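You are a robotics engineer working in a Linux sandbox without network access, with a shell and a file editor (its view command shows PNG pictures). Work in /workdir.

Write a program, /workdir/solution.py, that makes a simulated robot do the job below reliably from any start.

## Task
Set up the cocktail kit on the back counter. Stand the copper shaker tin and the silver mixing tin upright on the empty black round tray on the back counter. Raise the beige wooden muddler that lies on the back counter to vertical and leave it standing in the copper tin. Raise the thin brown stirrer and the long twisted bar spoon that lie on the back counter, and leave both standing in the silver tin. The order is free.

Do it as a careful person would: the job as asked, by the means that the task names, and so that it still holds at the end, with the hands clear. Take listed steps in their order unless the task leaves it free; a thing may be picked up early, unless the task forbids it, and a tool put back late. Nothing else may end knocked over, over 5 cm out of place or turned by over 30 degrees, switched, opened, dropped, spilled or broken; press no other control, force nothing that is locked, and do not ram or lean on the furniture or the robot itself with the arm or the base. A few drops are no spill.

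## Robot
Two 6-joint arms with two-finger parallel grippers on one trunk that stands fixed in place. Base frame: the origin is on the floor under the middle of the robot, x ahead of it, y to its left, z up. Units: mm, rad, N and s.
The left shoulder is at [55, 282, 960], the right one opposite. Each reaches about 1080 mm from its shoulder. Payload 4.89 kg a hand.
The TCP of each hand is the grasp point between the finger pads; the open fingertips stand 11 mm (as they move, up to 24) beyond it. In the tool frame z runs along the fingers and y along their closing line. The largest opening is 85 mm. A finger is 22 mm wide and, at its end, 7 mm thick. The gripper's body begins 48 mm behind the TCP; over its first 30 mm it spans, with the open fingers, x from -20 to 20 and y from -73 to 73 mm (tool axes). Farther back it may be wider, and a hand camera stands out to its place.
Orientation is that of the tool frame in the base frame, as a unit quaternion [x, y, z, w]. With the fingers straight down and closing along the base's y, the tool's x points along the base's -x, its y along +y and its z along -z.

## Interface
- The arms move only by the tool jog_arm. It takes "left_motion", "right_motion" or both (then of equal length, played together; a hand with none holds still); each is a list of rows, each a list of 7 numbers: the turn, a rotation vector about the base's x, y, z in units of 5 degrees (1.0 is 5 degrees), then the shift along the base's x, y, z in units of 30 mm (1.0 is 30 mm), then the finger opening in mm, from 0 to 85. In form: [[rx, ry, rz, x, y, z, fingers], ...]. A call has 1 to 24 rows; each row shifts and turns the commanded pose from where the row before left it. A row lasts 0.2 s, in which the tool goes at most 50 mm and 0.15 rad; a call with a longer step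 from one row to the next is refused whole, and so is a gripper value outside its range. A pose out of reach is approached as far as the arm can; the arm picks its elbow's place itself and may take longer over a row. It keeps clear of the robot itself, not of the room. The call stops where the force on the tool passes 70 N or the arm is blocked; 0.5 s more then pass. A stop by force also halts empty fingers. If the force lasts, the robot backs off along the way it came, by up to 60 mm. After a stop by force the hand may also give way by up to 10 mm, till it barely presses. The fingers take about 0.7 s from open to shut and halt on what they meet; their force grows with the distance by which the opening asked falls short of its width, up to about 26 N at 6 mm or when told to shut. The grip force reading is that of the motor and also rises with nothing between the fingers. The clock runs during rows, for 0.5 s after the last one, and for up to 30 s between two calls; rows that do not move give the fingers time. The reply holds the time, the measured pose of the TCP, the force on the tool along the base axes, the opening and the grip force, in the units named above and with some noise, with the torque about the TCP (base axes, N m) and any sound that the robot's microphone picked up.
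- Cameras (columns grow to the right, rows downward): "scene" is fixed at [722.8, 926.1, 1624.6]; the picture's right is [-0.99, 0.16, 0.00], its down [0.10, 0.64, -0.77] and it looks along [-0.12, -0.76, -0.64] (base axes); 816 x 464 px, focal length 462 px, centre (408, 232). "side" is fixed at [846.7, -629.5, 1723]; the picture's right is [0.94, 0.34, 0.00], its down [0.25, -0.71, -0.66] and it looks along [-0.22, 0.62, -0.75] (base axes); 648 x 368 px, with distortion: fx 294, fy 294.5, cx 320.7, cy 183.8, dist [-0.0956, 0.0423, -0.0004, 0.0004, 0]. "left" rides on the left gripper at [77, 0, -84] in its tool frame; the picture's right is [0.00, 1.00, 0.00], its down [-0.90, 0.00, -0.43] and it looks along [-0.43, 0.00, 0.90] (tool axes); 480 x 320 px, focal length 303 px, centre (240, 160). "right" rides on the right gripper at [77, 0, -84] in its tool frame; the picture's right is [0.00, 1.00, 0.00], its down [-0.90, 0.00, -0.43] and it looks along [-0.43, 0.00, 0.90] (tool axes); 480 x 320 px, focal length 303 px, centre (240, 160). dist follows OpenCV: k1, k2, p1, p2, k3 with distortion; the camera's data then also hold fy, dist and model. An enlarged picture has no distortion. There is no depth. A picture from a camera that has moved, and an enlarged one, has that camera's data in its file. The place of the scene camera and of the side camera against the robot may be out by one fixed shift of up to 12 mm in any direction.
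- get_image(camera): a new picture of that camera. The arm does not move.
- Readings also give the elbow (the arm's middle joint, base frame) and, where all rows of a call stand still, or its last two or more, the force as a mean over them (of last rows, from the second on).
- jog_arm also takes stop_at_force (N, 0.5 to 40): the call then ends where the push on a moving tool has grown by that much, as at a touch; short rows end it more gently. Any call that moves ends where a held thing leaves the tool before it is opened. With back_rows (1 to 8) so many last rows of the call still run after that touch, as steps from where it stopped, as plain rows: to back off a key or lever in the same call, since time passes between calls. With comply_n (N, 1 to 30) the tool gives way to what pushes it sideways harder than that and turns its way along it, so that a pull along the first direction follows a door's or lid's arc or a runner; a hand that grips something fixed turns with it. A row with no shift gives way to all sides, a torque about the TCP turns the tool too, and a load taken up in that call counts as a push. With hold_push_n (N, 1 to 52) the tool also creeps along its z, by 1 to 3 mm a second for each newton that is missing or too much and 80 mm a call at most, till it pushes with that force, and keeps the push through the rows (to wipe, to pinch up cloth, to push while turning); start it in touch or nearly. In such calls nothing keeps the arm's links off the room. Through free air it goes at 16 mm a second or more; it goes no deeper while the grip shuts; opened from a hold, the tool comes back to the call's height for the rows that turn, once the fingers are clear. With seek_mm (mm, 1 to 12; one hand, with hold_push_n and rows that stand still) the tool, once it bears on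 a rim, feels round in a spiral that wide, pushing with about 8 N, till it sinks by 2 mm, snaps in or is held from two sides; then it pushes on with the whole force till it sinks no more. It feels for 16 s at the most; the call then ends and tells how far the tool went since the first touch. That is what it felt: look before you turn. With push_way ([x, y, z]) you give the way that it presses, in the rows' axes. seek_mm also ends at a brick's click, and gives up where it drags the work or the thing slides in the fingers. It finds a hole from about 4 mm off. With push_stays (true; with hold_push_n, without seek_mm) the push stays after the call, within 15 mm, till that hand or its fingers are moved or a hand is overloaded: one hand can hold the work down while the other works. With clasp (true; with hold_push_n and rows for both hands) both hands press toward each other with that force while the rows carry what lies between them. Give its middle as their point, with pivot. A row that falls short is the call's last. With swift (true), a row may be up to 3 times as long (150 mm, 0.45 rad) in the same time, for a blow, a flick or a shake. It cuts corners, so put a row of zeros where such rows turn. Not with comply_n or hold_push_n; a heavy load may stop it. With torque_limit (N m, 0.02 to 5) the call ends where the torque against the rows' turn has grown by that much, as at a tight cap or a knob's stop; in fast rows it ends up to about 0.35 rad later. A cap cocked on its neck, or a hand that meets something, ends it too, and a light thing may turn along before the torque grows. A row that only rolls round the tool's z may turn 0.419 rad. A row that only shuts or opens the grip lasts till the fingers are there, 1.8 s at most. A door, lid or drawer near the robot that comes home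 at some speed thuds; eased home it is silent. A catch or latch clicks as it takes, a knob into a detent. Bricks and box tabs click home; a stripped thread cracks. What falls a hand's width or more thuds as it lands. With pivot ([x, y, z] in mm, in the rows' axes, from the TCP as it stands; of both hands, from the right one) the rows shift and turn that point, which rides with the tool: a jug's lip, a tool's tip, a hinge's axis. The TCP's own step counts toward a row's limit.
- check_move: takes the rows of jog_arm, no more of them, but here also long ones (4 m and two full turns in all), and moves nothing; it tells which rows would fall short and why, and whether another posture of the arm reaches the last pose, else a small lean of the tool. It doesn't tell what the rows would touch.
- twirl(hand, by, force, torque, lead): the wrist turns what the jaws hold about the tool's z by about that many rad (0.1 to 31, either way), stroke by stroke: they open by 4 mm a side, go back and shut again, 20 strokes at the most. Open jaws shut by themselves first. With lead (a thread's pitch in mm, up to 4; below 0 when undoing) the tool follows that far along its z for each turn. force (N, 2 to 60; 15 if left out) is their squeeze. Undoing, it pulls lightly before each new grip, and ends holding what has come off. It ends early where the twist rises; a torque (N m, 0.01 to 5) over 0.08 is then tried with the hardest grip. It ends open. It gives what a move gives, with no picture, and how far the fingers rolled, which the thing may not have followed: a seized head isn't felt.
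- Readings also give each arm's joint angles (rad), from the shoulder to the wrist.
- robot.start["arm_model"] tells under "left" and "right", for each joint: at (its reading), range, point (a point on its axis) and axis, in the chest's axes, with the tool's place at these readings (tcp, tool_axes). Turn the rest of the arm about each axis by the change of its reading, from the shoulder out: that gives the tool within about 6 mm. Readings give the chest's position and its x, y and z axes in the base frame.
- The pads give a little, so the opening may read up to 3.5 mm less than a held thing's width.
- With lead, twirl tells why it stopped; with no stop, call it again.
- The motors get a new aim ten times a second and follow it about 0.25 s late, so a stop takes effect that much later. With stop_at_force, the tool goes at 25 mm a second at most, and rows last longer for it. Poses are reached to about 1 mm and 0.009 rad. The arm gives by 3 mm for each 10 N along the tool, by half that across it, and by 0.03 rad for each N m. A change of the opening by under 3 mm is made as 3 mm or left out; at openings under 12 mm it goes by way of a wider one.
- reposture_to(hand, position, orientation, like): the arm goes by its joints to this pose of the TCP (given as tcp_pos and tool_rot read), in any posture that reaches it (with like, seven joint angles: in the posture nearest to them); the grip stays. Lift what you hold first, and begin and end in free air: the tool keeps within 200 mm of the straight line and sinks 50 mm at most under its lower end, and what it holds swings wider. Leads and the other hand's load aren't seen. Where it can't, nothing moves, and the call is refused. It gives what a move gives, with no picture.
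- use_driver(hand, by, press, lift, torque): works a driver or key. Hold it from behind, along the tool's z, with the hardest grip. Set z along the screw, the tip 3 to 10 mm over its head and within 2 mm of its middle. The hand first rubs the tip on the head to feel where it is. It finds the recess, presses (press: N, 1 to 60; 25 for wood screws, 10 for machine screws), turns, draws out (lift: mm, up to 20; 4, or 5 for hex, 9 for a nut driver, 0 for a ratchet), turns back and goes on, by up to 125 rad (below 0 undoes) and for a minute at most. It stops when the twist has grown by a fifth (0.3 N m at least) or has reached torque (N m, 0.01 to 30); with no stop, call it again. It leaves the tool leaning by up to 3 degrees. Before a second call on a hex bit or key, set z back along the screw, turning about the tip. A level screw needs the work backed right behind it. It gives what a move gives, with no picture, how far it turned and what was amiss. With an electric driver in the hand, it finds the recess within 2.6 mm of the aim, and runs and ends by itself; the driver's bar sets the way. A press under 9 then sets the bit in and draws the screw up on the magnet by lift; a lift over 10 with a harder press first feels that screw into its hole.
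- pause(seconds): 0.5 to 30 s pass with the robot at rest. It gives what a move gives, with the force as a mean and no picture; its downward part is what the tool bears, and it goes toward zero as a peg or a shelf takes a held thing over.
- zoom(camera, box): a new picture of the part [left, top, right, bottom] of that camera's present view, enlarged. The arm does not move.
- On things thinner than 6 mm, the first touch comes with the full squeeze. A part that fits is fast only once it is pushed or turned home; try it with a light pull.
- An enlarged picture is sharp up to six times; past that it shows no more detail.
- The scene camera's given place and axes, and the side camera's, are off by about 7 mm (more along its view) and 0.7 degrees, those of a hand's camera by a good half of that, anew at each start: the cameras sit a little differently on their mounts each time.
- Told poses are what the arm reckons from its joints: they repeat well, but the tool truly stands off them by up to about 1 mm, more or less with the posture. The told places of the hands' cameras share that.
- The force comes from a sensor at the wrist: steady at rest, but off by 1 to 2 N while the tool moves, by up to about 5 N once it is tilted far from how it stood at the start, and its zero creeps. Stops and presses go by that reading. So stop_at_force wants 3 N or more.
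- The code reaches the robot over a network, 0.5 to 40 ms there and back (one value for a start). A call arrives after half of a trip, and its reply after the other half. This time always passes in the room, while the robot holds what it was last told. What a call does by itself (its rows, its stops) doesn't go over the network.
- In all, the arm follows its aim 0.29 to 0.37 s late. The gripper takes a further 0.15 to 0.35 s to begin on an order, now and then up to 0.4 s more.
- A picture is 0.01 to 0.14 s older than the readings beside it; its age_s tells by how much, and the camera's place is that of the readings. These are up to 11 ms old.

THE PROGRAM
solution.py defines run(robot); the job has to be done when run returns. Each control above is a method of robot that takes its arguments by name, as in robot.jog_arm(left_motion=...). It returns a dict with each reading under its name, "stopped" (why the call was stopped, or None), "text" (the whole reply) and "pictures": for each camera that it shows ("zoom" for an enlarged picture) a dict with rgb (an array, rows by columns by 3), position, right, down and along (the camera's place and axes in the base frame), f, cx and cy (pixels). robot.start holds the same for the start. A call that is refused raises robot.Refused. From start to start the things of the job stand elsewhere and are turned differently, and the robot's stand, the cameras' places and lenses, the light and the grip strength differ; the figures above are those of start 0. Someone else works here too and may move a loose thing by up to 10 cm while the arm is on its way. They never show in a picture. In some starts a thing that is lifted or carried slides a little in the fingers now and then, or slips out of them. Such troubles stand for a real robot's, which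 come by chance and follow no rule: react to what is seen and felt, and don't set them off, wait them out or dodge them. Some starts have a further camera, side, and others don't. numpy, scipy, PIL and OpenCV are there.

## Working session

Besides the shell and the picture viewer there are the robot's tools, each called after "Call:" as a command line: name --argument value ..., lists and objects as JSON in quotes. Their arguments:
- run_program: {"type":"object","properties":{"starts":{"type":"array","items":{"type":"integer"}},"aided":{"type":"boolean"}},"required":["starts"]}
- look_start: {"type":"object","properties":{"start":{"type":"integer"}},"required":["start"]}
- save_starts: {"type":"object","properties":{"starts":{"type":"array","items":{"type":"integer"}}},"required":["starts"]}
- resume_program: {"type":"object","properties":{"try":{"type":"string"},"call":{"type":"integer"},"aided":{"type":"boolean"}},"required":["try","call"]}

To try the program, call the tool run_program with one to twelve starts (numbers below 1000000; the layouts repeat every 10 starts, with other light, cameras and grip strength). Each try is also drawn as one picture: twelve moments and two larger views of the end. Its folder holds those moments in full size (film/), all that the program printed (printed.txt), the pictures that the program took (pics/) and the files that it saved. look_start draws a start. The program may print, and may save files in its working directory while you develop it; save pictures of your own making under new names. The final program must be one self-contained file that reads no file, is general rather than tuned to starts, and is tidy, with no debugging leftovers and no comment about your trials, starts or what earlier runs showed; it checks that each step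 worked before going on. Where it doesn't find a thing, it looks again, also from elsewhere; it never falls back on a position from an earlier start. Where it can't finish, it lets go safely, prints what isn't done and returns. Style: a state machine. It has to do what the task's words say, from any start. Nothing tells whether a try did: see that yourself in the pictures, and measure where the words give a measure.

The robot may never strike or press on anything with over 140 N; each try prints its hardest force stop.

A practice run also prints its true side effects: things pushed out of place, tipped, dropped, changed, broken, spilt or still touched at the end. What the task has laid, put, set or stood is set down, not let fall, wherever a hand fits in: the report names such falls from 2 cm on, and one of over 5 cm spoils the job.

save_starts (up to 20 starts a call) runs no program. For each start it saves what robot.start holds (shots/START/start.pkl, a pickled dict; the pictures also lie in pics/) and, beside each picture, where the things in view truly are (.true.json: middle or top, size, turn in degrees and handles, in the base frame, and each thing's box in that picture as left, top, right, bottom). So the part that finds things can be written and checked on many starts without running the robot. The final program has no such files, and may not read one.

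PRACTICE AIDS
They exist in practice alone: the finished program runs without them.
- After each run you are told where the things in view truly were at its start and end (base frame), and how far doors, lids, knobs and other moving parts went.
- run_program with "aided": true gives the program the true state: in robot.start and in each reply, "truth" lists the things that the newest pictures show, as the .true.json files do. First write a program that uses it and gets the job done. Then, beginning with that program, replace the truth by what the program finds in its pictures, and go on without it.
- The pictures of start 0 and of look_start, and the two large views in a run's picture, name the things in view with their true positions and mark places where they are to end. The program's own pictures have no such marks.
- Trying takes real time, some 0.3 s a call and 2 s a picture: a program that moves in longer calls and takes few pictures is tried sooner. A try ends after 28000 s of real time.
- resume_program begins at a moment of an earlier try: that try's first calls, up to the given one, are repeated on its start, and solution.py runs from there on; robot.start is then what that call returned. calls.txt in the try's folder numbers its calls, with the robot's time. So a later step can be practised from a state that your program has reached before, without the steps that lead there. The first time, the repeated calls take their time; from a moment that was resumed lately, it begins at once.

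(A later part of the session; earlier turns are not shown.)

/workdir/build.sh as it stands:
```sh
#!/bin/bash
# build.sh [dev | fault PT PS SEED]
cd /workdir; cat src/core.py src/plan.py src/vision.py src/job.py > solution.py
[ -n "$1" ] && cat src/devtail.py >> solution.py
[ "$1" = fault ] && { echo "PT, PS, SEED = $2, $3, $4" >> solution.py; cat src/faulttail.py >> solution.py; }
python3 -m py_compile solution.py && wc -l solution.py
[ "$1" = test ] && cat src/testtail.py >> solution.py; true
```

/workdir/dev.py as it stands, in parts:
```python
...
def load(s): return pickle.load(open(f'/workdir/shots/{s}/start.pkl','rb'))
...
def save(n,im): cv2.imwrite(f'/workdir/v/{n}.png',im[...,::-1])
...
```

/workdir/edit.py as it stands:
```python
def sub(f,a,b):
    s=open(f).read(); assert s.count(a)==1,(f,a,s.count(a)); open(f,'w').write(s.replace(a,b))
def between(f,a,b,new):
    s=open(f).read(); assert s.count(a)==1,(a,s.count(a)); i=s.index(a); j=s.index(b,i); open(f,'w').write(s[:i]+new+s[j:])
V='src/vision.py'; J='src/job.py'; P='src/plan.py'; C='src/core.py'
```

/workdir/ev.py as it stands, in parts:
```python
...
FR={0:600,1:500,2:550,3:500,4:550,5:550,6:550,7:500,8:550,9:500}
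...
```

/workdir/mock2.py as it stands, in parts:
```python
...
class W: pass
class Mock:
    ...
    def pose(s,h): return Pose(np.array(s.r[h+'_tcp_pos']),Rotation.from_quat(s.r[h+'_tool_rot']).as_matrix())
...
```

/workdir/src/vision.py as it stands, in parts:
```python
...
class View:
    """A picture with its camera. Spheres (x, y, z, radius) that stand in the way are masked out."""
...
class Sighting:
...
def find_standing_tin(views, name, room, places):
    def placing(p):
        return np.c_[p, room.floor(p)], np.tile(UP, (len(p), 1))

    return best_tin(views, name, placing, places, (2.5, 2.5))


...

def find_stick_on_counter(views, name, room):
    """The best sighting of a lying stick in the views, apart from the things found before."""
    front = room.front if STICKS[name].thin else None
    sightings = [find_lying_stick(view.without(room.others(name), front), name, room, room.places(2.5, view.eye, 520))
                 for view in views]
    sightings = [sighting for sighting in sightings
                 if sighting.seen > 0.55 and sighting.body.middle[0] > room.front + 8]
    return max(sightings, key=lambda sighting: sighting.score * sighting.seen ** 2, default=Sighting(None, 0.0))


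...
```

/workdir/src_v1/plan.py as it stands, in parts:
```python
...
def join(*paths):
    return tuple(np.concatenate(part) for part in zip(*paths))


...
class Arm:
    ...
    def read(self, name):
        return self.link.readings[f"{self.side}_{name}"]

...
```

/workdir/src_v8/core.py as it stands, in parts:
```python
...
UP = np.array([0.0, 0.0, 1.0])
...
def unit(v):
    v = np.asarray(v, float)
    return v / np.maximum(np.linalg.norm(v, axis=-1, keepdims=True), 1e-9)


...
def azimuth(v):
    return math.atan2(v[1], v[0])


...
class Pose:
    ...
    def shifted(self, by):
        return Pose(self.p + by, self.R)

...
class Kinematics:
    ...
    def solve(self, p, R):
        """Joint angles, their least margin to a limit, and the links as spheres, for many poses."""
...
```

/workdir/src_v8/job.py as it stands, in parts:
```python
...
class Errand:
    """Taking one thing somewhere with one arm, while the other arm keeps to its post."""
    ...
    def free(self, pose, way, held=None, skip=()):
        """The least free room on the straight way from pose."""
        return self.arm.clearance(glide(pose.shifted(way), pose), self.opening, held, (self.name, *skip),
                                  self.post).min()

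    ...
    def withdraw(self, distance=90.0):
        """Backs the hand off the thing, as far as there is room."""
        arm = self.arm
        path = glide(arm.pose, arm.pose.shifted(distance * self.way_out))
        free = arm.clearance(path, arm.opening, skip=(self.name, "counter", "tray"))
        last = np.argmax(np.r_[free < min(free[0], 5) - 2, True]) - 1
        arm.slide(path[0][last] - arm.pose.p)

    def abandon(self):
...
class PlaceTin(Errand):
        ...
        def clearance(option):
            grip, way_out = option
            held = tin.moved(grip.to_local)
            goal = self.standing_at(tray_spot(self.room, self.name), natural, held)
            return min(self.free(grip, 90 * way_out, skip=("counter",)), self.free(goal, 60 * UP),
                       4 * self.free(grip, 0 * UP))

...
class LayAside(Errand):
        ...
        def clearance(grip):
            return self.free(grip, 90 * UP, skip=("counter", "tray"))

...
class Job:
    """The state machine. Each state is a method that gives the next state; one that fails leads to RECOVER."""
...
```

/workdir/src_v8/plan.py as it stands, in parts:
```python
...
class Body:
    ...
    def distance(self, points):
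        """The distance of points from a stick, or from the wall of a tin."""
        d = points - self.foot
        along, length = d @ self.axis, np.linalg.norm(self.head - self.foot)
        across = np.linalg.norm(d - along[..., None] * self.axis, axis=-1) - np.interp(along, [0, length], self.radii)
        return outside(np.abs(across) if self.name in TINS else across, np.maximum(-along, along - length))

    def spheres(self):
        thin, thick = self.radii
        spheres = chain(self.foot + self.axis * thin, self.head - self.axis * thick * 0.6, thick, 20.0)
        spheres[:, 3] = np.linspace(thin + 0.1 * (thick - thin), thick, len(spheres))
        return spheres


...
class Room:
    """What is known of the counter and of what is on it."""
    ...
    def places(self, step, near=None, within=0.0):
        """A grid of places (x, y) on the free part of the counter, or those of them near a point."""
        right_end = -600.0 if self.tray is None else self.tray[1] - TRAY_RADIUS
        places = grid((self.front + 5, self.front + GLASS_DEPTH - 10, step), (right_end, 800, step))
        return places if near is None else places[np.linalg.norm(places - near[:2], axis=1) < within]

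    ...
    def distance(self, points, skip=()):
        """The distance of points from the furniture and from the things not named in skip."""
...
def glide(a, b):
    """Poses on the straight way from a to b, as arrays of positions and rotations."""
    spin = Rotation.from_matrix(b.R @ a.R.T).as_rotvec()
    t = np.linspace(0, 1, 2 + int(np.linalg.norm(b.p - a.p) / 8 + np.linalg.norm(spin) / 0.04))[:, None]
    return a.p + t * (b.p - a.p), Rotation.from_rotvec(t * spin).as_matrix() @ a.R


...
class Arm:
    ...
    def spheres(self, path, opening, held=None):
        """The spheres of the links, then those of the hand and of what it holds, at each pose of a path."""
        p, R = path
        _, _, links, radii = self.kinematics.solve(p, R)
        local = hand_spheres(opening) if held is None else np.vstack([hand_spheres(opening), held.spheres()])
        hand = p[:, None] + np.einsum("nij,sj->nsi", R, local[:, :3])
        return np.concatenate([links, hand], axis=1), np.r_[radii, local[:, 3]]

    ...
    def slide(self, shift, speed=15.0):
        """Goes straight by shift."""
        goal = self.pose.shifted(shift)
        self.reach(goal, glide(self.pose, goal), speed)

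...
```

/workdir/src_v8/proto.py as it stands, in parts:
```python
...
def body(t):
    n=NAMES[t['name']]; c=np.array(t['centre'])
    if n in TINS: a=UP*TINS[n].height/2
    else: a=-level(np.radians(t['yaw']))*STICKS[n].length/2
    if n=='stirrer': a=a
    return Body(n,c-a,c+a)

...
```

```bash
cd /workdir && sed -i 's/\btrial\b/attempt/g' src/plan.py && ./build.sh && cp src/plan.py src_v8/ && python3 mock2.py 0 | tail -2 && md5sum solution.py && cp solution.py final_candidate.py
```

```text
1785 solution.py
The cocktail kit is set up.
   start 0: clock 204 calls 91 pics 36 worst 3 real 8 cop@0 sil@0 sti@3 mud@2 bar@-0
35795dd103925d98dd091b69609e3843  solution.py
```

Call:
run_program --starts '[138,139,140,141,142,143,144,145,146,147,148,149]'

```text
start 138: the program ran to its end; ended at 319 s after 150 calls; force stops 0; side effects: none; picture: runs/026_start138/film.png
truly, at the start (base frame, mm): copper shaker tin middle [638.0, 62.0, 985.0], turned -21.0 degrees; medium round tray middle [715.0, -270.0, 913.0], turned -90.0 degrees; mixing tin middle [808.0, -4.0, 975.0], turned -109.0 degrees; muddler middle [629.0, 212.0, 914.0], turned 143.0 degrees; drink stirrer middle [750.0, 329.0, 902.0], turned 4.0 degrees; bar spoon middle [677.0, 507.0, 904.0], turned -136.0 degrees
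truly, at the end (base frame, mm): copper shaker tin middle [670.0, -319.0, 990.0], turned -26.0 degrees; medium round tray middle [715.0, -270.0, 913.0], turned -90.0 degrees; mixing tin middle [757.0, -215.0, 980.0], turned -108.0 degrees; muddler middle [682.0, -326.0, 1012.0], turned 149.0 degrees; drink stirrer middle [757.0, -228.0, 987.0], turned 143.0 degrees; bar spoon middle [785.0, -231.0, 1041.0], turned 143.0 degrees; water glass middle [716.0, -584.0, 1053.0], turned -129.0 degrees
APPROACH: the stirrer has been moved
The cocktail kit is set up.

start 139: the program ran to its end; ended at 356 s after 169 calls; force stops 0; side effects: none; picture: runs/026_start139/film.png
truly, at the start (base frame, mm): copper shaker tin middle [615.0, -31.0, 985.0], turned 98.0 degrees; medium round tray middle [665.0, -270.0, 913.0], turned -90.0 degrees; mixing tin middle [747.0, 10.0, 975.0], turned -73.0 degrees; muddler middle [545.0, 355.0, 914.0], turned 69.0 degrees; drink stirrer middle [600.0, 150.0, 902.0], turned -162.0 degrees; bar spoon middle [659.0, 432.0, 904.0], turned -93.0 degrees; wine glass middle [866.0, 268.0, 1430.0], turned -119.0 degrees; wine glass middle [866.0, 355.0, 1430.0], turned -37.0 degrees; wine glass middle [864.0, 182.0, 1430.0], turned -94.0 degrees; wine glass middle [865.0, 441.0, 1430.0], turned -40.0 degrees
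truly, at the end (base frame, mm): copper shaker tin middle [620.0, -326.0, 990.0], turned 109.0 degrees; medium round tray middle [665.0, -270.0, 913.0], turned -90.0 degrees; mixing tin middle [704.0, -217.0, 980.0], turned -79.0 degrees; muddler middle [635.0, -326.0, 1011.0], turned 160.0 degrees; drink stirrer middle [713.0, -215.0, 987.0], turned 159.0 degrees; bar spoon middle [733.0, -232.0, 1041.0], turned 165.0 degrees; water glass middle [666.0, -584.0, 1053.0], turned -129.0 degrees
APPROACH: the silver tin has been moved
CARRY: the bar spoon slipped out of the fingers
The cocktail kit is set up.

start 140: the program ran to its end; ended at 311 s after 155 calls; force stops 0; side effects: none; picture: runs/026_start140/film.png
truly, at the start (base frame, mm): copper shaker tin middle [686.0, 96.0, 985.0], turned -62.0 degrees; medium round tray middle [724.0, -199.0, 913.0], turned 91.0 degrees; mixing tin middle [831.0, 54.0, 975.0], turned -70.0 degrees; muddler middle [704.0, 299.0, 914.0], turned 74.0 degrees; drink stirrer middle [853.0, 281.0, 902.0], turned 70.0 degrees; bar spoon middle [624.0, 421.0, 904.0], turned -96.0 degrees
truly, at the end (base frame, mm): copper shaker tin middle [684.0, -252.0, 990.0], turned -47.0 degrees; medium round tray middle [724.0, -199.0, 913.0], turned 91.0 degrees; mixing tin middle [767.0, -146.0, 980.0], turned -71.0 degrees; muddler middle [696.0, -254.0, 1011.0], turned 158.0 degrees; drink stirrer middle [776.0, -142.0, 988.0], turned 156.0 degrees; bar spoon middle [792.0, -169.0, 1041.0], turned 154.0 degrees; water glass middle [766.0, -534.0, 1053.0], turned -129.0 degrees; water glass middle [707.0, -583.0, 1053.0], turned -93.0 degrees
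APPROACH: there is no room to grip the silver tin
APPROACH: there is no room to grip the silver tin
The cocktail kit is set up.

start 141: the program ran to its end; ended at 312 s after 154 calls; force stops 0; side effects: none; picture: runs/026_start141/film.png
truly, at the start (base frame, mm): copper shaker tin middle [567.0, 70.0, 985.0], turned -124.0 degrees; medium round tray middle [636.0, -351.0, 913.0], turned 3.0 degrees; mixing tin middle [704.0, 16.0, 975.0], turned 77.0 degrees; muddler middle [581.0, 267.0, 914.0], turned -94.0 degrees; drink stirrer middle [721.0, 320.0, 902.0], turned 84.0 degrees; bar spoon middle [660.0, 250.0, 904.0], turned -90.0 degrees
truly, at the end (base frame, mm): copper shaker tin middle [585.0, -401.0, 990.0], turned -126.0 degrees; medium round tray middle [636.0, -351.0, 913.0], turned 3.0 degrees; mixing tin middle [648.0, -256.0, 980.0], turned 90.0 degrees; muddler middle [578.0, -400.0, 1011.0], turned -34.0 degrees; drink stirrer middle [658.0, -248.0, 988.0], turned 165.0 degrees; bar spoon middle [677.0, -271.0, 1040.0], turned 161.0 degrees
APPROACH: the copper tin has been moved
APPROACH: the right arm has no room at [ 644. -460. 1308.]
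The cocktail kit is set up.

start 142: the program ran to its end; ended at 315 s after 158 calls; force stops 0; side effects: none; picture: runs/026_start142/film.png
truly, at the start (base frame, mm): copper shaker tin middle [631.0, 52.0, 985.0], turned 164.0 degrees; medium round tray middle [693.0, -197.0, 913.0], turned 94.0 degrees; mixing tin middle [811.0, 114.0, 975.0], turned 167.0 degrees; muddler middle [597.0, 396.0, 914.0], turned 94.0 degrees; drink stirrer middle [799.0, 312.0, 902.0], turned 81.0 degrees; bar spoon middle [710.0, 300.0, 904.0], turned -90.0 degrees
truly, at the end (base frame, mm): copper shaker tin middle [650.0, -249.0, 990.0], turned 154.0 degrees; medium round tray middle [693.0, -197.0, 913.0], turned 94.0 degrees; mixing tin middle [734.0, -144.0, 980.0], turned 165.0 degrees; muddler middle [660.0, -257.0, 1011.0], turned 145.0 degrees; drink stirrer middle [737.0, -155.0, 987.0], turned 151.0 degrees; bar spoon middle [765.0, -154.0, 1041.0], turned 151.0 degrees; water glass middle [716.0, -584.0, 1053.0], turned -129.0 degrees
APPROACH: the stirrer is not seen where it should be
The cocktail kit is set up.

start 143: the program ran to its end; ended at 282 s after 143 calls; force stops 0; side effects: none; picture: runs/026_start143/film.png
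truly, at the start (base frame, mm): copper shaker tin middle [598.0, 28.0, 985.0], turned -42.0 degrees; medium round tray middle [665.0, -270.0, 913.0], turned -90.0 degrees; mixing tin middle [762.0, 122.0, 975.0], turned 7.0 degrees; muddler middle [537.0, 236.0, 914.0], turned 106.0 degrees; drink stirrer middle [745.0, 360.0, 902.0], turned 116.0 degrees; bar spoon middle [643.0, 398.0, 904.0], turned -90.0 degrees
truly, at the end (base frame, mm): copper shaker tin middle [626.0, -324.0, 990.0], turned -14.0 degrees; medium round tray middle [665.0, -270.0, 913.0], turned -90.0 degrees; mixing tin middle [703.0, -217.0, 980.0], turned -17.0 degrees; muddler middle [638.0, -318.0, 1011.0], turned 173.0 degrees; drink stirrer middle [707.0, -225.0, 987.0], turned 148.0 degrees; bar spoon middle [731.0, -233.0, 1041.0], turned 139.0 degrees; water glass middle [666.0, -584.0, 1053.0], turned -129.0 degrees
APPROACH: the copper tin has been moved
The cocktail kit is set up.

start 144: the program ran to its end; ended at 277 s after 132 calls; force stops 0; side effects: none; picture: runs/026_start144/film.png
truly, at the start (base frame, mm): copper shaker tin middle [626.0, 28.0, 985.0], turned -64.0 degrees; medium round tray middle [680.0, -273.0, 913.0], turned -3.0 degrees; mixing tin middle [772.0, 9.0, 975.0], turned -135.0 degrees; muddler middle [585.0, 434.0, 914.0], turned 108.0 degrees; drink stirrer middle [784.0, 352.0, 902.0], turned 64.0 degrees; bar spoon middle [690.0, 209.0, 904.0], turned 9.0 degrees
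truly, at the end (base frame, mm): copper shaker tin middle [634.0, -324.0, 990.0], turned -65.0 degrees; medium round tray middle [680.0, -273.0, 913.0], turned -3.0 degrees; mixing tin middle [702.0, -222.0, 980.0], turned -154.0 degrees; muddler middle [650.0, -327.0, 1012.0], turned 154.0 degrees; drink stirrer middle [705.0, -230.0, 987.0], turned 144.0 degrees; bar spoon middle [729.0, -240.0, 1040.0], turned 140.0 degrees; water glass middle [716.0, -584.0, 1053.0], turned -129.0 degrees
The cocktail kit is set up.

start 145: the program ran to its end; ended at 281 s after 135 calls; force stops 0; side effects: none; picture: runs/026_start145/film.png
truly, at the start (base frame, mm): copper shaker tin middle [589.0, 55.0, 985.0], turned -156.0 degrees; medium round tray middle [715.0, -220.0, 913.0], turned -90.0 degrees; mixing tin middle [731.0, 114.0, 975.0], turned -37.0 degrees; muddler middle [623.0, 236.0, 913.0], turned -6.0 degrees; drink stirrer middle [778.0, 302.0, 902.0], turned 84.0 degrees; bar spoon middle [685.0, 434.0, 904.0], turned -178.0 degrees
truly, at the end (base frame, mm): copper shaker tin middle [664.0, -273.0, 990.0], turned -152.0 degrees; medium round tray middle [715.0, -220.0, 913.0], turned -90.0 degrees; mixing tin middle [751.0, -166.0, 980.0], turned -63.0 degrees; muddler middle [677.0, -277.0, 1011.0], turned 151.0 degrees; drink stirrer middle [756.0, -172.0, 987.0], turned 148.0 degrees; bar spoon middle [784.0, -171.0, 1042.0], turned 153.0 degrees; water glass middle [716.0, -534.0, 1053.0], turned -129.0 degrees; water glass middle [657.0, -584.0, 1053.0], turned -93.0 degrees
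The cocktail kit is set up.

start 146: the program ran to its end; ended at 275 s after 131 calls; force stops 0; side effects: none; picture: runs/026_start146/film.png
truly, at the start (base frame, mm): copper shaker tin middle [616.0, -8.0, 985.0], turned 100.0 degrees; medium round tray middle [715.0, -270.0, 913.0], turned -90.0 degrees; mixing tin middle [762.0, -24.0, 975.0], turned -15.0 degrees; muddler middle [603.0, 158.0, 914.0], turned -120.0 degrees; drink stirrer middle [766.0, 161.0, 902.0], turned 154.0 degrees; bar spoon middle [694.0, 460.0, 904.0], turned 80.0 degrees
truly, at the end (base frame, mm): copper shaker tin middle [663.0, -322.0, 990.0], turned 99.0 degrees; medium round tray middle [715.0, -270.0, 913.0], turned -90.0 degrees; mixing tin middle [752.0, -217.0, 980.0], turned -14.0 degrees; muddler middle [677.0, -327.0, 1012.0], turned 145.0 degrees; drink stirrer middle [754.0, -229.0, 987.0], turned 149.0 degrees; bar spoon middle [779.0, -235.0, 1040.0], turned 140.0 degrees; water glass middle [716.0, -584.0, 1053.0], turned -129.0 degrees
The cocktail kit is set up.

start 147: the program ran to its end; ended at 366 s after 175 calls; force stops 0; side effects: muddler on the floor; picture: runs/026_start147/film.png
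truly, at the start (base frame, mm): copper shaker tin middle [598.0, -17.0, 985.0], turned -165.0 degrees; medium round tray middle [665.0, -270.0, 913.0], turned -90.0 degrees; mixing tin middle [753.0, 18.0, 975.0], turned -143.0 degrees; muddler middle [560.0, 244.0, 914.0], turned 73.0 degrees; drink stirrer middle [754.0, 214.0, 902.0], turned -92.0 degrees; bar spoon middle [660.0, 300.0, 904.0], turned -90.0 degrees
truly, at the end (base frame, mm): copper shaker tin middle [614.0, -320.0, 990.0], turned -167.0 degrees; medium round tray middle [665.0, -270.0, 913.0], turned -90.0 degrees; mixing tin middle [701.0, -216.0, 980.0], turned -143.0 degrees; muddler middle [428.0, -119.0, 12.0], turned -28.0 degrees; drink stirrer middle [710.0, -211.0, 987.0], turned 167.0 degrees; bar spoon middle [732.0, -227.0, 1040.0], turned 167.0 degrees; water glass middle [666.0, -584.0, 1053.0], turned -129.0 degrees
CARRY: the muddler slipped out of the fingers
CARRY: the muddler slipped out of the fingers
Not done: muddler.

start 148: the program ran to its end; ended at 293 s after 146 calls; force stops 0; side effects: none; picture: runs/026_start148/film.png
truly, at the start (base frame, mm): copper shaker tin middle [638.0, 62.0, 985.0], turned -21.0 degrees; medium round tray middle [715.0, -270.0, 913.0], turned -90.0 degrees; mixing tin middle [808.0, -4.0, 975.0], turned -109.0 degrees; muddler middle [629.0, 212.0, 914.0], turned 143.0 degrees; drink stirrer middle [750.0, 329.0, 902.0], turned 4.0 degrees; bar spoon middle [677.0, 507.0, 904.0], turned -136.0 degrees
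truly, at the end (base frame, mm): copper shaker tin middle [666.0, -319.0, 990.0], turned -19.0 degrees; medium round tray middle [715.0, -270.0, 913.0], turned -90.0 degrees; mixing tin middle [756.0, -218.0, 980.0], turned -107.0 degrees; muddler middle [679.0, -320.0, 1011.0], turned 150.0 degrees; drink stirrer middle [759.0, -226.0, 987.0], turned 141.0 degrees; bar spoon middle [782.0, -238.0, 1041.0], turned 136.0 degrees; water glass middle [716.0, -584.0, 1053.0], turned -129.0 degrees
APPROACH: the silver tin has been moved
The cocktail kit is set up.

start 149: the program ran to its end; ended at 261 s after 130 calls; force stops 0; side effects: none; picture: runs/026_start149/film.png
truly, at the start (base frame, mm): copper shaker tin middle [615.0, -31.0, 985.0], turned 98.0 degrees; medium round tray middle [665.0, -270.0, 913.0], turned -90.0 degrees; mixing tin middle [747.0, 10.0, 975.0], turned -73.0 degrees; muddler middle [545.0, 355.0, 914.0], turned 69.0 degrees; drink stirrer middle [600.0, 150.0, 902.0], turned -162.0 degrees; bar spoon middle [659.0, 432.0, 904.0], turned -93.0 degrees
truly, at the end (base frame, mm): copper shaker tin middle [620.0, -322.0, 990.0], turned 99.0 degrees; medium round tray middle [665.0, -270.0, 913.0], turned -90.0 degrees; mixing tin middle [705.0, -216.0, 980.0], turned -74.0 degrees; muddler middle [632.0, -324.0, 1011.0], turned 153.0 degrees; drink stirrer middle [709.0, -225.0, 987.0], turned 146.0 degrees; bar spoon middle [737.0, -227.0, 1041.0], turned 148.0 degrees; water glass middle [666.0, -584.0, 1053.0], turned -129.0 degrees
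The cocktail kit is set up.
```

```bash
cd /workdir; ls runs/026_start147 runs/026_start147/film; head -3 runs/026_start147/calls.txt | cut -c1-250; grep -n -i "left the tool\|thud\|sound" runs/026_start147/calls.txt | cut -c1-300; ls runs/026_start147/pics | grep png | tr '\n' ' '
```

```text
runs/026_start147:
calls.txt
film
film.png
pics
printed.txt
solution.py

runs/026_start147/film:
00_0s.png
01_18s.png
02_47s.png
03_64s.png
04_89s.png
05_114s.png
06_137s.png
07_172s.png
08_205s.png
09_257s.png
10_320s.png
11_366s.png
1 2.6 s jog_arm
2 4.7 s jog_arm
3 4.7 s get_image
000_left.png 000_right.png 000_scene.png 000_side.png 003_left.png 004_right.png 007_left.png 011_right.png 014_right.png 016_right.png 021_right.png 023_right.png 026_right.png 032_right.png 035_right.png 037_right.png 042_right.png 045_right.png 047_right.png 054_right.png 056_left.png 057_right.png 060_left.png 063_right.png 067_left.png 070_left.png 085_right.png 094_right.png 097_left.png 100_left.png 112_left.png 113_right.png 115_left.png 119_right.png 123_left.png 125_left.png 138_left.png 139_right.png 141_left.png 145_right.png 147_right.png 151_left.png 153_left.png 155_left.png 159_left.png 161_left.png 175_right.png 177_right.png 179_right.png 181_right.png 188_right.png 191_left.png 192_right.png 195_left.png 198_right.png 200_right.png 204_left.png 206_left.png 208_left.png 
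```

View /workdir/runs/026_start147/film.png

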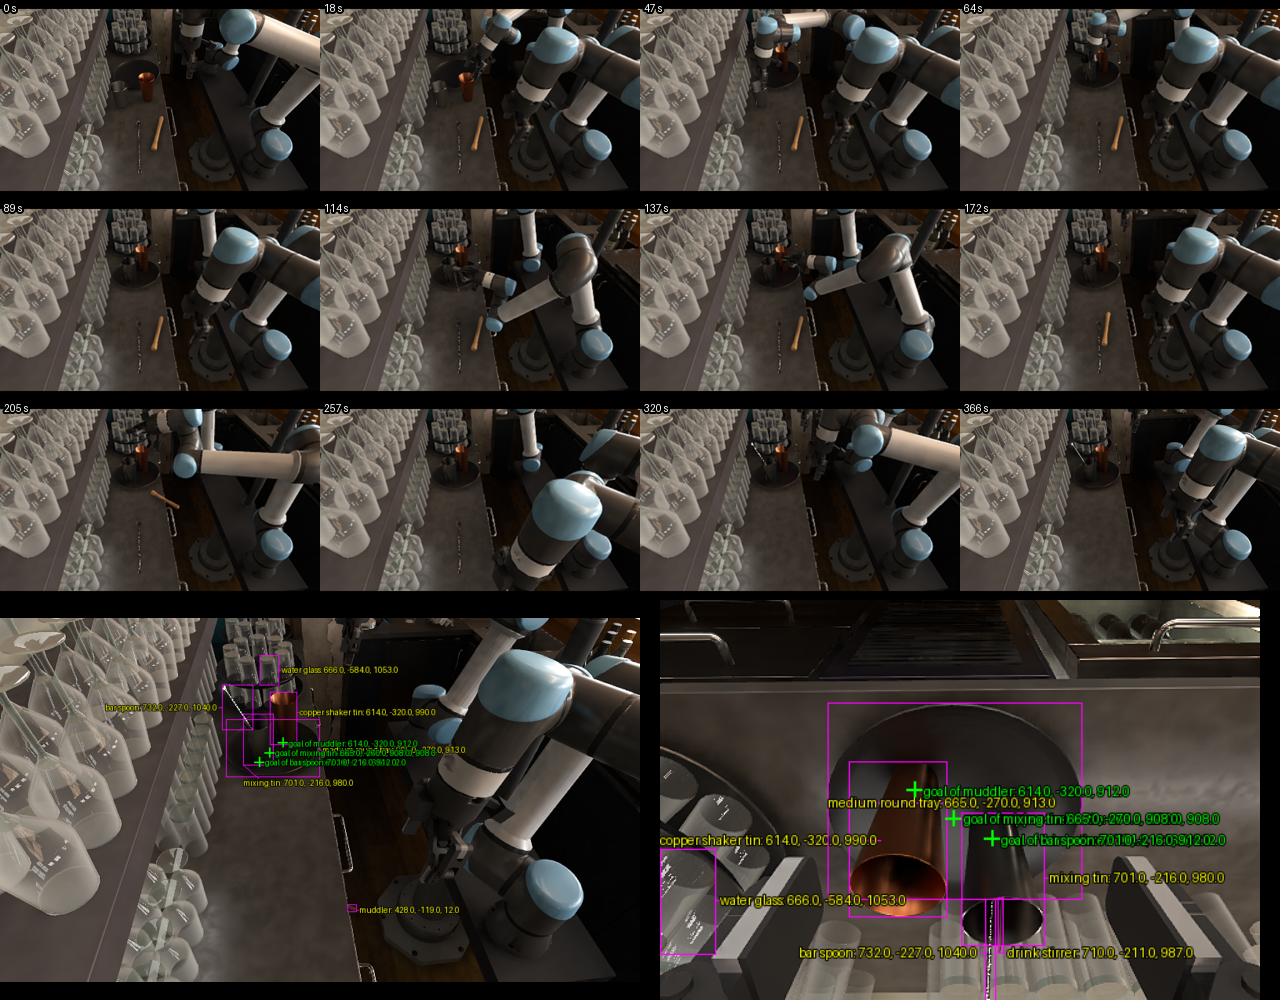

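```bash
cd /workdir && ls runs/026_start141/pics | grep png | tr '\n' ' '; cat > t49.py <<'E'
from ev import *
import json,os
from PIL import Image
run=sys.argv[1]; tray=np.array(eval(sys.argv[2]),float); F=float(sys.argv[3]); room=Room(F,tray,{})
print()
for f in sorted(glob.glob(f'runs/{run}/pics/*_right.png'))[5:]:
    c=json.load(open(f[:-4]+'.json')); c['rgb']=np.array(Image.open(f).convert('RGB'))
    if 'position' not in c: print(c.keys()); break
    v=View(c); s=find_standing_tin([v],'silver tin',room,room.places(5,np.r_[tray+[44,52],0],90))
    print(os.path.basename(f)[:3],'%.2f'%s.score,None if s.body is None else s.body.foot[:2].round(),end=' | ')
E
python3 t49.py 026_start141 "[636,-351]" 500
```

```text
000_left.png 000_right.png 000_scene.png 000_side.png 004_left.png 005_right.png 007_left.png 011_right.png 014_right.png 016_right.png 020_left.png 021_right.png 023_left.png 027_right.png 030_right.png 032_right.png 037_right.png 040_right.png 042_right.png 049_right.png 052_right.png 054_right.png 059_right.png 062_right.png 064_right.png 072_right.png 074_left.png 075_right.png 078_left.png 081_right.png 085_left.png 087_left.png 102_right.png 109_right.png 113_left.png 115_left.png 126_right.png 135_right.png 140_left.png 141_right.png 143_left.png 146_right.png 150_left.png 152_left.png 166_right.png 174_right.png 178_left.png 179_right.png 181_left.png 184_right.png 
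021 0.09 [ 708. -276.] | 027 0.12 [ 694. -239.] | 030 0.07 [ 665. -212.] | 032 0.00 None | 037 0.00 None | 040 0.13 [ 764. -318.] | 042 0.10 [ 669. -292.] | 049 0.11 [ 609. -307.] | 052 0.00 None | 054 0.00 None | 059 0.00 None | 062 0.11 [ 757. -262.] | 064 0.11 [ 685. -296.] | 072 0.46 [ 673. -291.] | 075 0.55 [ 671. -292.] | 081 0.48 [ 668. -289.] | 102 0.54 [ 674. -292.] | 109 0.39 [ 673. -292.] | 126 0.19 [ 664. -266.] | 135 0.14 [ 698. -331.] | 141 0.56 [ 647. -258.] | 146 0.51 [ 643. -254.] | 166 0.49 [ 649. -260.] | 174 0.48 [ 648. -260.] | 179 0.55 [ 646. -258.] | 184 0.51 [ 643. -253.] | 
```

```bash
cd /workdir && python3 - <<'E'
from PIL import Image
import numpy as np
fs=['102_right','109_right','126_right','135_right','141_right','146_right']
ims=[np.array(Image.open(f'runs/026_start141/pics/{f}.png').convert('RGB')) for f in fs]
ims=[(255*(i/255.)**0.7).astype(np.uint8) for i in ims]
Image.fromarray(np.vstack([np.hstack(ims[:3]),np.hstack(ims[3:])])).save('v/a.png')
E
sed -n '100,142p' runs/026_start141/calls.txt | tr '\n' ';'; ls runs/026_start141/film
```

```text
100 187.1 s jog_arm;101 190.5 s jog_arm;102 190.5 s get_image;103 191.9 s jog_arm;104 196.5 s jog_arm;105 200.9 s jog_arm;106 205.6 s jog_arm;107 207.2 s jog_arm;108 210.1 s jog_arm;109 210.1 s get_image;110 212.8 s jog_arm;111 217.8 s jog_arm;112 221.5 s jog_arm;113 221.5 s get_image;114 221.5 s get_image;115 224.2 s jog_arm;116 224.2 s get_image;117 226.8 s jog_arm;118 229.3 s jog_arm;119 229.3 s get_image;120 237.4 s jog_arm;121 241.0 s jog_arm;122 241.0 s get_image;123 242.7 s jog_arm;124 242.8 s get_image;125 244.7 s jog_arm;126 246.9 s jog_arm;127 248.5 s jog_arm;128 250.0 s jog_arm;129 251.6 s jog_arm;130 253.7 s jog_arm;131 255.3 s jog_arm;132 257.0 s jog_arm;133 262.3 s jog_arm;134 264.6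 s jog_arm;135 267.0 s jog_arm;136 267.0 s get_image;137 268.2 s jog_arm;138 275.9 s jog_arm;139 280.3 s jog_arm;140 283.0 s jog_arm;141 284.7 s jog_arm;142 287.5 s jog_arm;00_0s.png
01_19s.png
02_40s.png
03_58s.png
04_75s.png
05_94s.png
06_128s.png
07_162s.png
08_197s.png
09_237s.png
10_280s.png
11_312s.png
```

View /workdir/v/a.png

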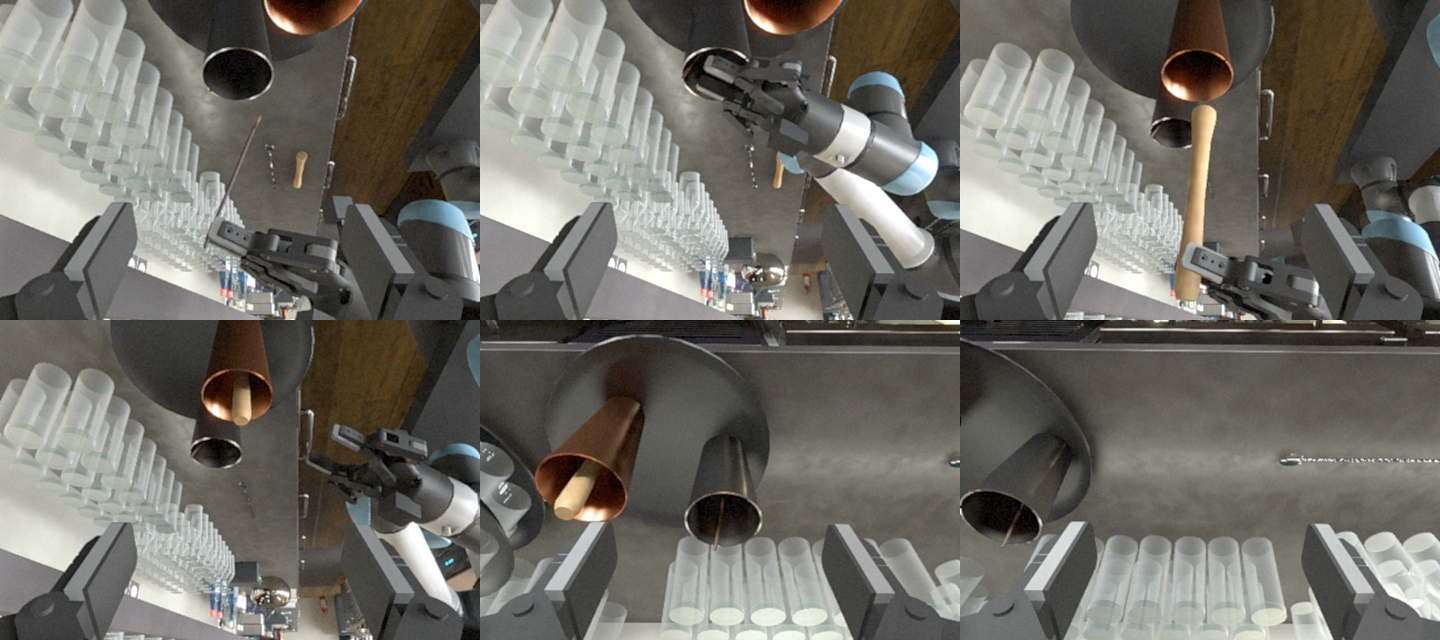

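```bash
cd /workdir && cat > t50.py <<'E'
import glob,re,sys,numpy as np,collections
out=collections.defaultdict(list)
for f in sorted(glob.glob('runs/01[89]_*/log.txt')+glob.glob('runs/02[0-5]_*/log.txt')):
    L=open(f).read().split('\n'); last=None
    for i,l in enumerate(L):
        m=re.match(r'\s+[\d.]+ l \d+ (feel)? ?\[([-\d., ]+)\]',l)
        if m: last=np.array(eval(m[2]))
        if l.startswith('== CHECK') and ('StandStick' in l or 'MoveUp' in l):
            m=re.match(r'\s+[\d.]+ l \d+ (feel)? ?\[([-\d., ]+)\]',L[i+1]); d=np.linalg.norm(np.array(eval(m[2]))-last)
            out[l.split("'")[3]].append((d,f[5:8]+'/'+f.split('start')[1].split('/')[0]))
for n,v in out.items(): print(n,len(v),'short:',' '.join(f'{r}:{d:.0f}' for d,r in v if d<110))
E
python3 t50.py
```

```text
stirrer 91 short: 
muddler 94 short: 
bar spoon 93 short: 
```

```bash
cd /workdir && sed -n '72,92p' runs/026_start141/calls.txt | tr '\n' ';'; echo; awk '/== CARRY.*stirrer/{p=1} /== APPROACH.*muddler/{p=0} p' runs/025_start131/log.txt | cut -c1-140 | head -32; cat runs/026_start141/pics/109_right.json | head -c 400; ls runs/025_start131/pics | grep right.png | tr '\n' ' ' | cut -c200-
```

```text
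72 123.2 s jog_arm;73 124.8 s jog_arm;74 126.3 s jog_arm;75 127.9 s jog_arm;76 129.6 s jog_arm;77 131.2 s jog_arm;78 132.9 s jog_arm;79 137.7 s jog_arm;80 139.9 s jog_arm;81 142.8 s jog_arm;82 142.8 s get_image;83 144.2 s jog_arm;84 151.9 s jog_arm;85 157.0 s jog_arm;86 158.8 s jog_arm;87 159.7 s jog_arm;88 159.7 s get_image;89 161.9 s jog_arm;90 168.1 s jog_arm;91 168.1 s get_image;92 169.8 s jog_arm;
== CARRY ('StandStick', 'stirrer', 'left')
  166.8 l 5  [714.9, 256.5, 969.0] F [0.4, 0.7, -0.2] gap 4.1   
  171.6 l 19  [640.9, -52.5, 1103.7] F [-0.9, -0.8, 1.7] gap 4.1   
  173.9 l 8  [641.6, -52.5, 1263.8] F [-1.1, -1.2, 1.9] gap 4.1   
  176.7 l 11  [676.4, -299.0, 1262.8] F [-1.1, -0.7, 1.4] gap 4.1   
  pic 38 right
      find_standing_tin 0.55/1.0 sil [676, -296, 905]->[676, -296, 1054] 0.1s
      find_standing_tin 0.55/1.0 sil [676, -296, 905]->[676, -296, 1054] 0.1s
      find_again sil [676, -296, 905]->[676, -296, 1054]
      find_held_stick 0.73/1.0 sti [651, -285, 1111]->[701, -312, 1272] 0.1s
== SET_DOWN ('StandStick', 'stirrer', 'left')
  178.1 l 1  [680.8, -297.9, 1263.8] F [-1.2, -0.8, 2.0] gap 4.1   
  185.8 l 22 feel [681.0, -297.8, 1091.0] F [-0.4, -0.3, 1.8] gap 4.1   
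  191.3 l 24 feel [680.9, -297.7, 1061.8] F [-1.2, -0.6, 1.8] gap 4.1   
  192.9 l 3  [680.9, -297.7, 1061.8] F [-0.9, -0.5, 1.7] gap 26.1   
== CHECK ('StandStick', 'stirrer', 'left')
  195.8 l 11  [573.1, -239.4, 1104.4] F [-0.8, -0.3, 2.0] gap 26.1   
  pic 39 right
      find_standing_tin 0.55/1.0 sil [676, -298, 905]->[676, -298, 1054] 0.1s
      find_standing_tin 0.51/1.0 sil [676, -298, 905]->[676, -298, 1054] 0.1s
      find_again sil [676, -298, 905]->[676, -298, 1054]
      find_stick_in_tin 0.62/1.0 sti [648, -296, 908]->[721, -308, 1062] 0.1s
== CHOOSE None
{"position": [625.2, -567.4, 1334.4], "right": [-0.9853, 0.1708, 0.0049], "down": [0.0893, 0.4899, 0.8672], "along": [0.1458, 0.8549, -0.4979], "f": 303.2, "cx": 240.0, "cy": 160.0, "age_s": 0.037}_right.png 058_right.png 061_right.png 069_right.png 075_right.png 079_right.png 081_right.png 086_right.png 088_right.png 091_right.png 098_right.png 101_right.png 107_right.png 128_right.png 135_right.png 151_right.png 153_right.png 161_right.png 180_right.png 187_right.png 192_right.png 197_right.png 
```

```bash
cd /workdir; cat > t51.py <<'E'
import sys,io,contextlib
from cross import *
import mock2
rng=np.random.default_rng(int(sys.argv[1])); LOG=[]
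def held(v,b,h):
    t=W.room.bodies[b.name]
    return Sighting(t,1)
_w=Errand.withdraw
def withdraw(self,distance=90.0):
    arm=self.arm; p0=arm.pose
    if distance==130:
        path=glide(p0,p0.shifted(distance*self.way_out)); free=arm.clearance(path,arm.opening,skip=(self.name,'counter','tray'))
        c,r=arm.spheres(path,arm.opening); q,mg,_,_=arm.kinematics.solve(*path)
        tin=(self.tin.distance(c)-r).min(1)
    _w(self,distance)
    if distance==130:
        d=np.linalg.norm(arm.pose.p-p0.p); LOG.append(d)
        print(self.name[:3],'d %.0f'%d,'head %.2f'%azimuth(p0.R[:,2]),'free',free[:7].round(1),'tin',tin[:4].round(1),'margin %.2f'%mg.min(),file=sys.stderr)
Errand.withdraw=withdraw
for k in (1,7):
    m=Mock(k); W.job=j=Job(m)
    with contextlib.redirect_stdout(io.StringIO()): j.run()
E
python3 t51.py 0
```

```text
sti d 130 head -0.50 free [ 3.4  4.5  2.9  3.9  8.  12.7 13. ] tin [3.4 4.5 2.9 3.9] margin 0.65
mud d 130 head -0.65 free [ 3.4  7.3 11.6 11.6 11.6 11.9 13.7] tin [ 3.4  7.3 11.6 11.6] margin 0.59
bar d 130 head -0.50 free [26.3 32.1 33.9 36.4 40.  43.3 44.5] tin [31.5 32.7 33.9 36.4] margin 0.59
sti d 130 head -0.50 free [ 3.6  3.6  3.2  3.   6.4 11.9 12.5] tin [3.6 3.6 3.2 3. ] margin 0.76
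mud d 130 head -0.50 free [ 3.4  5.1  8.2 12.1 13.1 13.7 14.4] tin [ 3.4  5.1  8.2 12.1] margin 0.60
bar d 130 head -0.50 free [26.3 32.1 33.9 36.4 40.  43.3 44.5] tin [31.5 32.7 33.9 36.4] margin 0.77
```

```bash
cd /workdir && cat > t52.py <<'E'
import sys,io,contextlib,collections
from cross import *
rng=np.random.default_rng(0); R=collections.defaultdict(list)
_w=Errand.withdraw
def withdraw(self,distance=90.0):
    arm=self.arm
    if distance==130:
        P=arm.pose; key=arm.side+'_tcp_pos'; slide=arm.slide; got=[]
        arm.slide=lambda s,*a:got.append(np.linalg.norm(s))
        for _ in range(60):
            arm.link.readings[key]=list(P.p+rng.normal(size=3)*[3,3,1.5]); _w(self,distance)
        arm.link.readings[key]=list(P.p); del arm.slide; R[self.name]+=got
    _w(self,distance)
Errand.withdraw=withdraw
for k in (1,7,0,4):
    m=Mock(k); W.job=j=Job(m)
    with contextlib.redirect_stdout(io.StringIO()): j.run()
print({n:f'{(np.array(v)<100).sum()} of {len(v)} short' for n,v in R.items()})
E
echo before; python3 t52.py; cat > /tmp/e.py <<'E'
import sys; sys.path.insert(0,'/workdir')
from edit import *
sub(J,'''        """Backs the hand off the thing, as far as there is room."""
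        arm = self.arm
        path = glide(arm.pose, arm.pose.shifted(distance * self.way_out))
        free = arm.clearance(path, arm.opening, skip=(self.name, "counter", "tray"))
        last = np.argmax(np.r_[free < min(free[0], 5) - 2, True]) - 1
        arm.slide(path[0][last] - arm.pose.p)
''','''        """Backs the hand off the thing as far as there is room; more steeply, if that gets it farther."""
        arm = self.arm

        def free_stretch(way):
            path = glide(arm.pose, arm.pose.shifted(distance * way))
            free = arm.clearance(path, arm.opening, skip=(self.name, "counter", "tray"))
            return path[0][np.argmax(np.r_[free < min(free[0], 5) - 2, True]) - 1] - arm.pose.p

        stretches = [free_stretch(unit(self.way_out + rise * UP)) for rise in (0, 0.15, 0.4, 1)]
        arm.slide(max(stretches, key=lambda stretch: round(np.linalg.norm(stretch))))
''')
E
python3 /tmp/e.py; echo after; python3 t52.py
```

```text
before
{'stirrer': '3 of 240 short', 'muddler': '0 of 240 short', 'bar spoon': '0 of 240 short'}
after
{'stirrer': '0 of 240 short', 'muddler': '0 of 240 short', 'bar spoon': '0 of 240 short'}
```

```bash
cd /workdir; cat > t53.py <<'E'
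from ev import *
import re
for f in sorted(glob.glob('runs/01[6789]_*/log.txt')+glob.glob('runs/02[0-5]_*/log.txt')):
    T=open(f).read()
    if 'muddler slipped' not in T: continue
    L=T.split('\n'); run=f.split('/')[1]; D=None; F=FR[int(run.split('start')[1])%10]
    for i,l in enumerate(L):
        if l.startswith('FAILED the muddler slipped'):
            p=np.array(eval(re.search(r'\[[-\d., ]+\]',L[i-1])[0]))
            if p[2]<1090: continue
            nx=next((x for x in L[i:] if x.startswith('== APPROACH') or x.startswith('== FINISH')),'')
            k=L.index(nx,i) if nx else i
            if 'MoveUp' in nx: r='stood'
            else:
                c=[x for x in L[i:k] if 'find_stick_on_counter' in x and 'mud' in x]
                if c:
                    a,b=[np.array(eval(s)) for s in re.findall(r'\[[-\d, ]+\]',c[-1])]; r=f'{c[-1].split()[1][:4]} middle depth {(a[0]+b[0])/2-F:.0f} dy {(a[1]+b[1])/2-p[1]:.0f} ends {min(a[0],b[0])-F}..{max(a[0],b[0])-F}'
                else: r='?'
            print(run[1:].replace('_start','/'),f'hand depth {p[0]-F:.0f} z {p[2]:.0f} ->',r)
E
python3 t53.py
```

```text
16/45 hand depth 157 z 1320 -> 0.82 middle depth 244 dy 0 ends 142..347
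16/46 hand depth 155 z 1127 -> 0.78 middle depth 199 dy -38 ends 104..294
16/51 hand depth 154 z 1320 -> 0.79 middle depth 234 dy -11 ends 133..335
17/28 hand depth 140 z 1321 -> 0.43 middle depth -2 dy -212 ends -5..1
17/37 hand depth 158 z 1290 -> stood
19/69 hand depth 150 z 1122 -> 0.76 middle depth 176 dy -14 ends 142..209
19/72 hand depth 155 z 1304 -> stood
21/100 hand depth 152 z 1304 -> stood
21/103 hand depth 150 z 1301 -> stood
22/105 hand depth 154 z 1301 -> 0.81 middle depth 69 dy 84 ends -10..148
22/105 hand depth 150 z 1116 -> 0.72 middle depth 196 dy 7 ends 111..280
22/93 hand depth 149 z 1284 -> 0.75 middle depth 250 dy -62 ends 160..341
22/98 hand depth 144 z 1305 -> stood
23/201 hand depth 149 z 1112 -> 0.75 middle depth 189 dy 28 ends 87..291
23/206 hand depth 149 z 1124 -> stood
23/206 hand depth 154 z 1301 -> stood
23/206 hand depth 154 z 1271 -> 0.79 middle depth 168 dy 127 ends 149..188
23/206 hand depth 152 z 1124 -> 0.69 middle depth 218 dy -19 ends 116..319
24/116 hand depth 155 z 1243 -> stood
25/129 hand depth 134 z 1096 -> 0.78 middle depth 162 dy 69 ends 133..191
25/137 hand depth 152 z 1297 -> stood
```

```bash
cd /workdir && ./build.sh && echo "long lines: $(awk 'length>120' solution.py | wc -l)" && (timeout 400 python3 mock2.py 0 1 2 3 4 2>&1 | grep -c "set up" & timeout 400 python3 fuzz.py fallen 0 10 | tail -1; wait) && rm -rf src_v9 && cp -r src src_v9 && md5sum solution.py
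```

```text
1789 solution.py
long lines: 0
5
fallen failed 0 of 10
1611d6edc5370648d5bd47e991e0059e  solution.py
```

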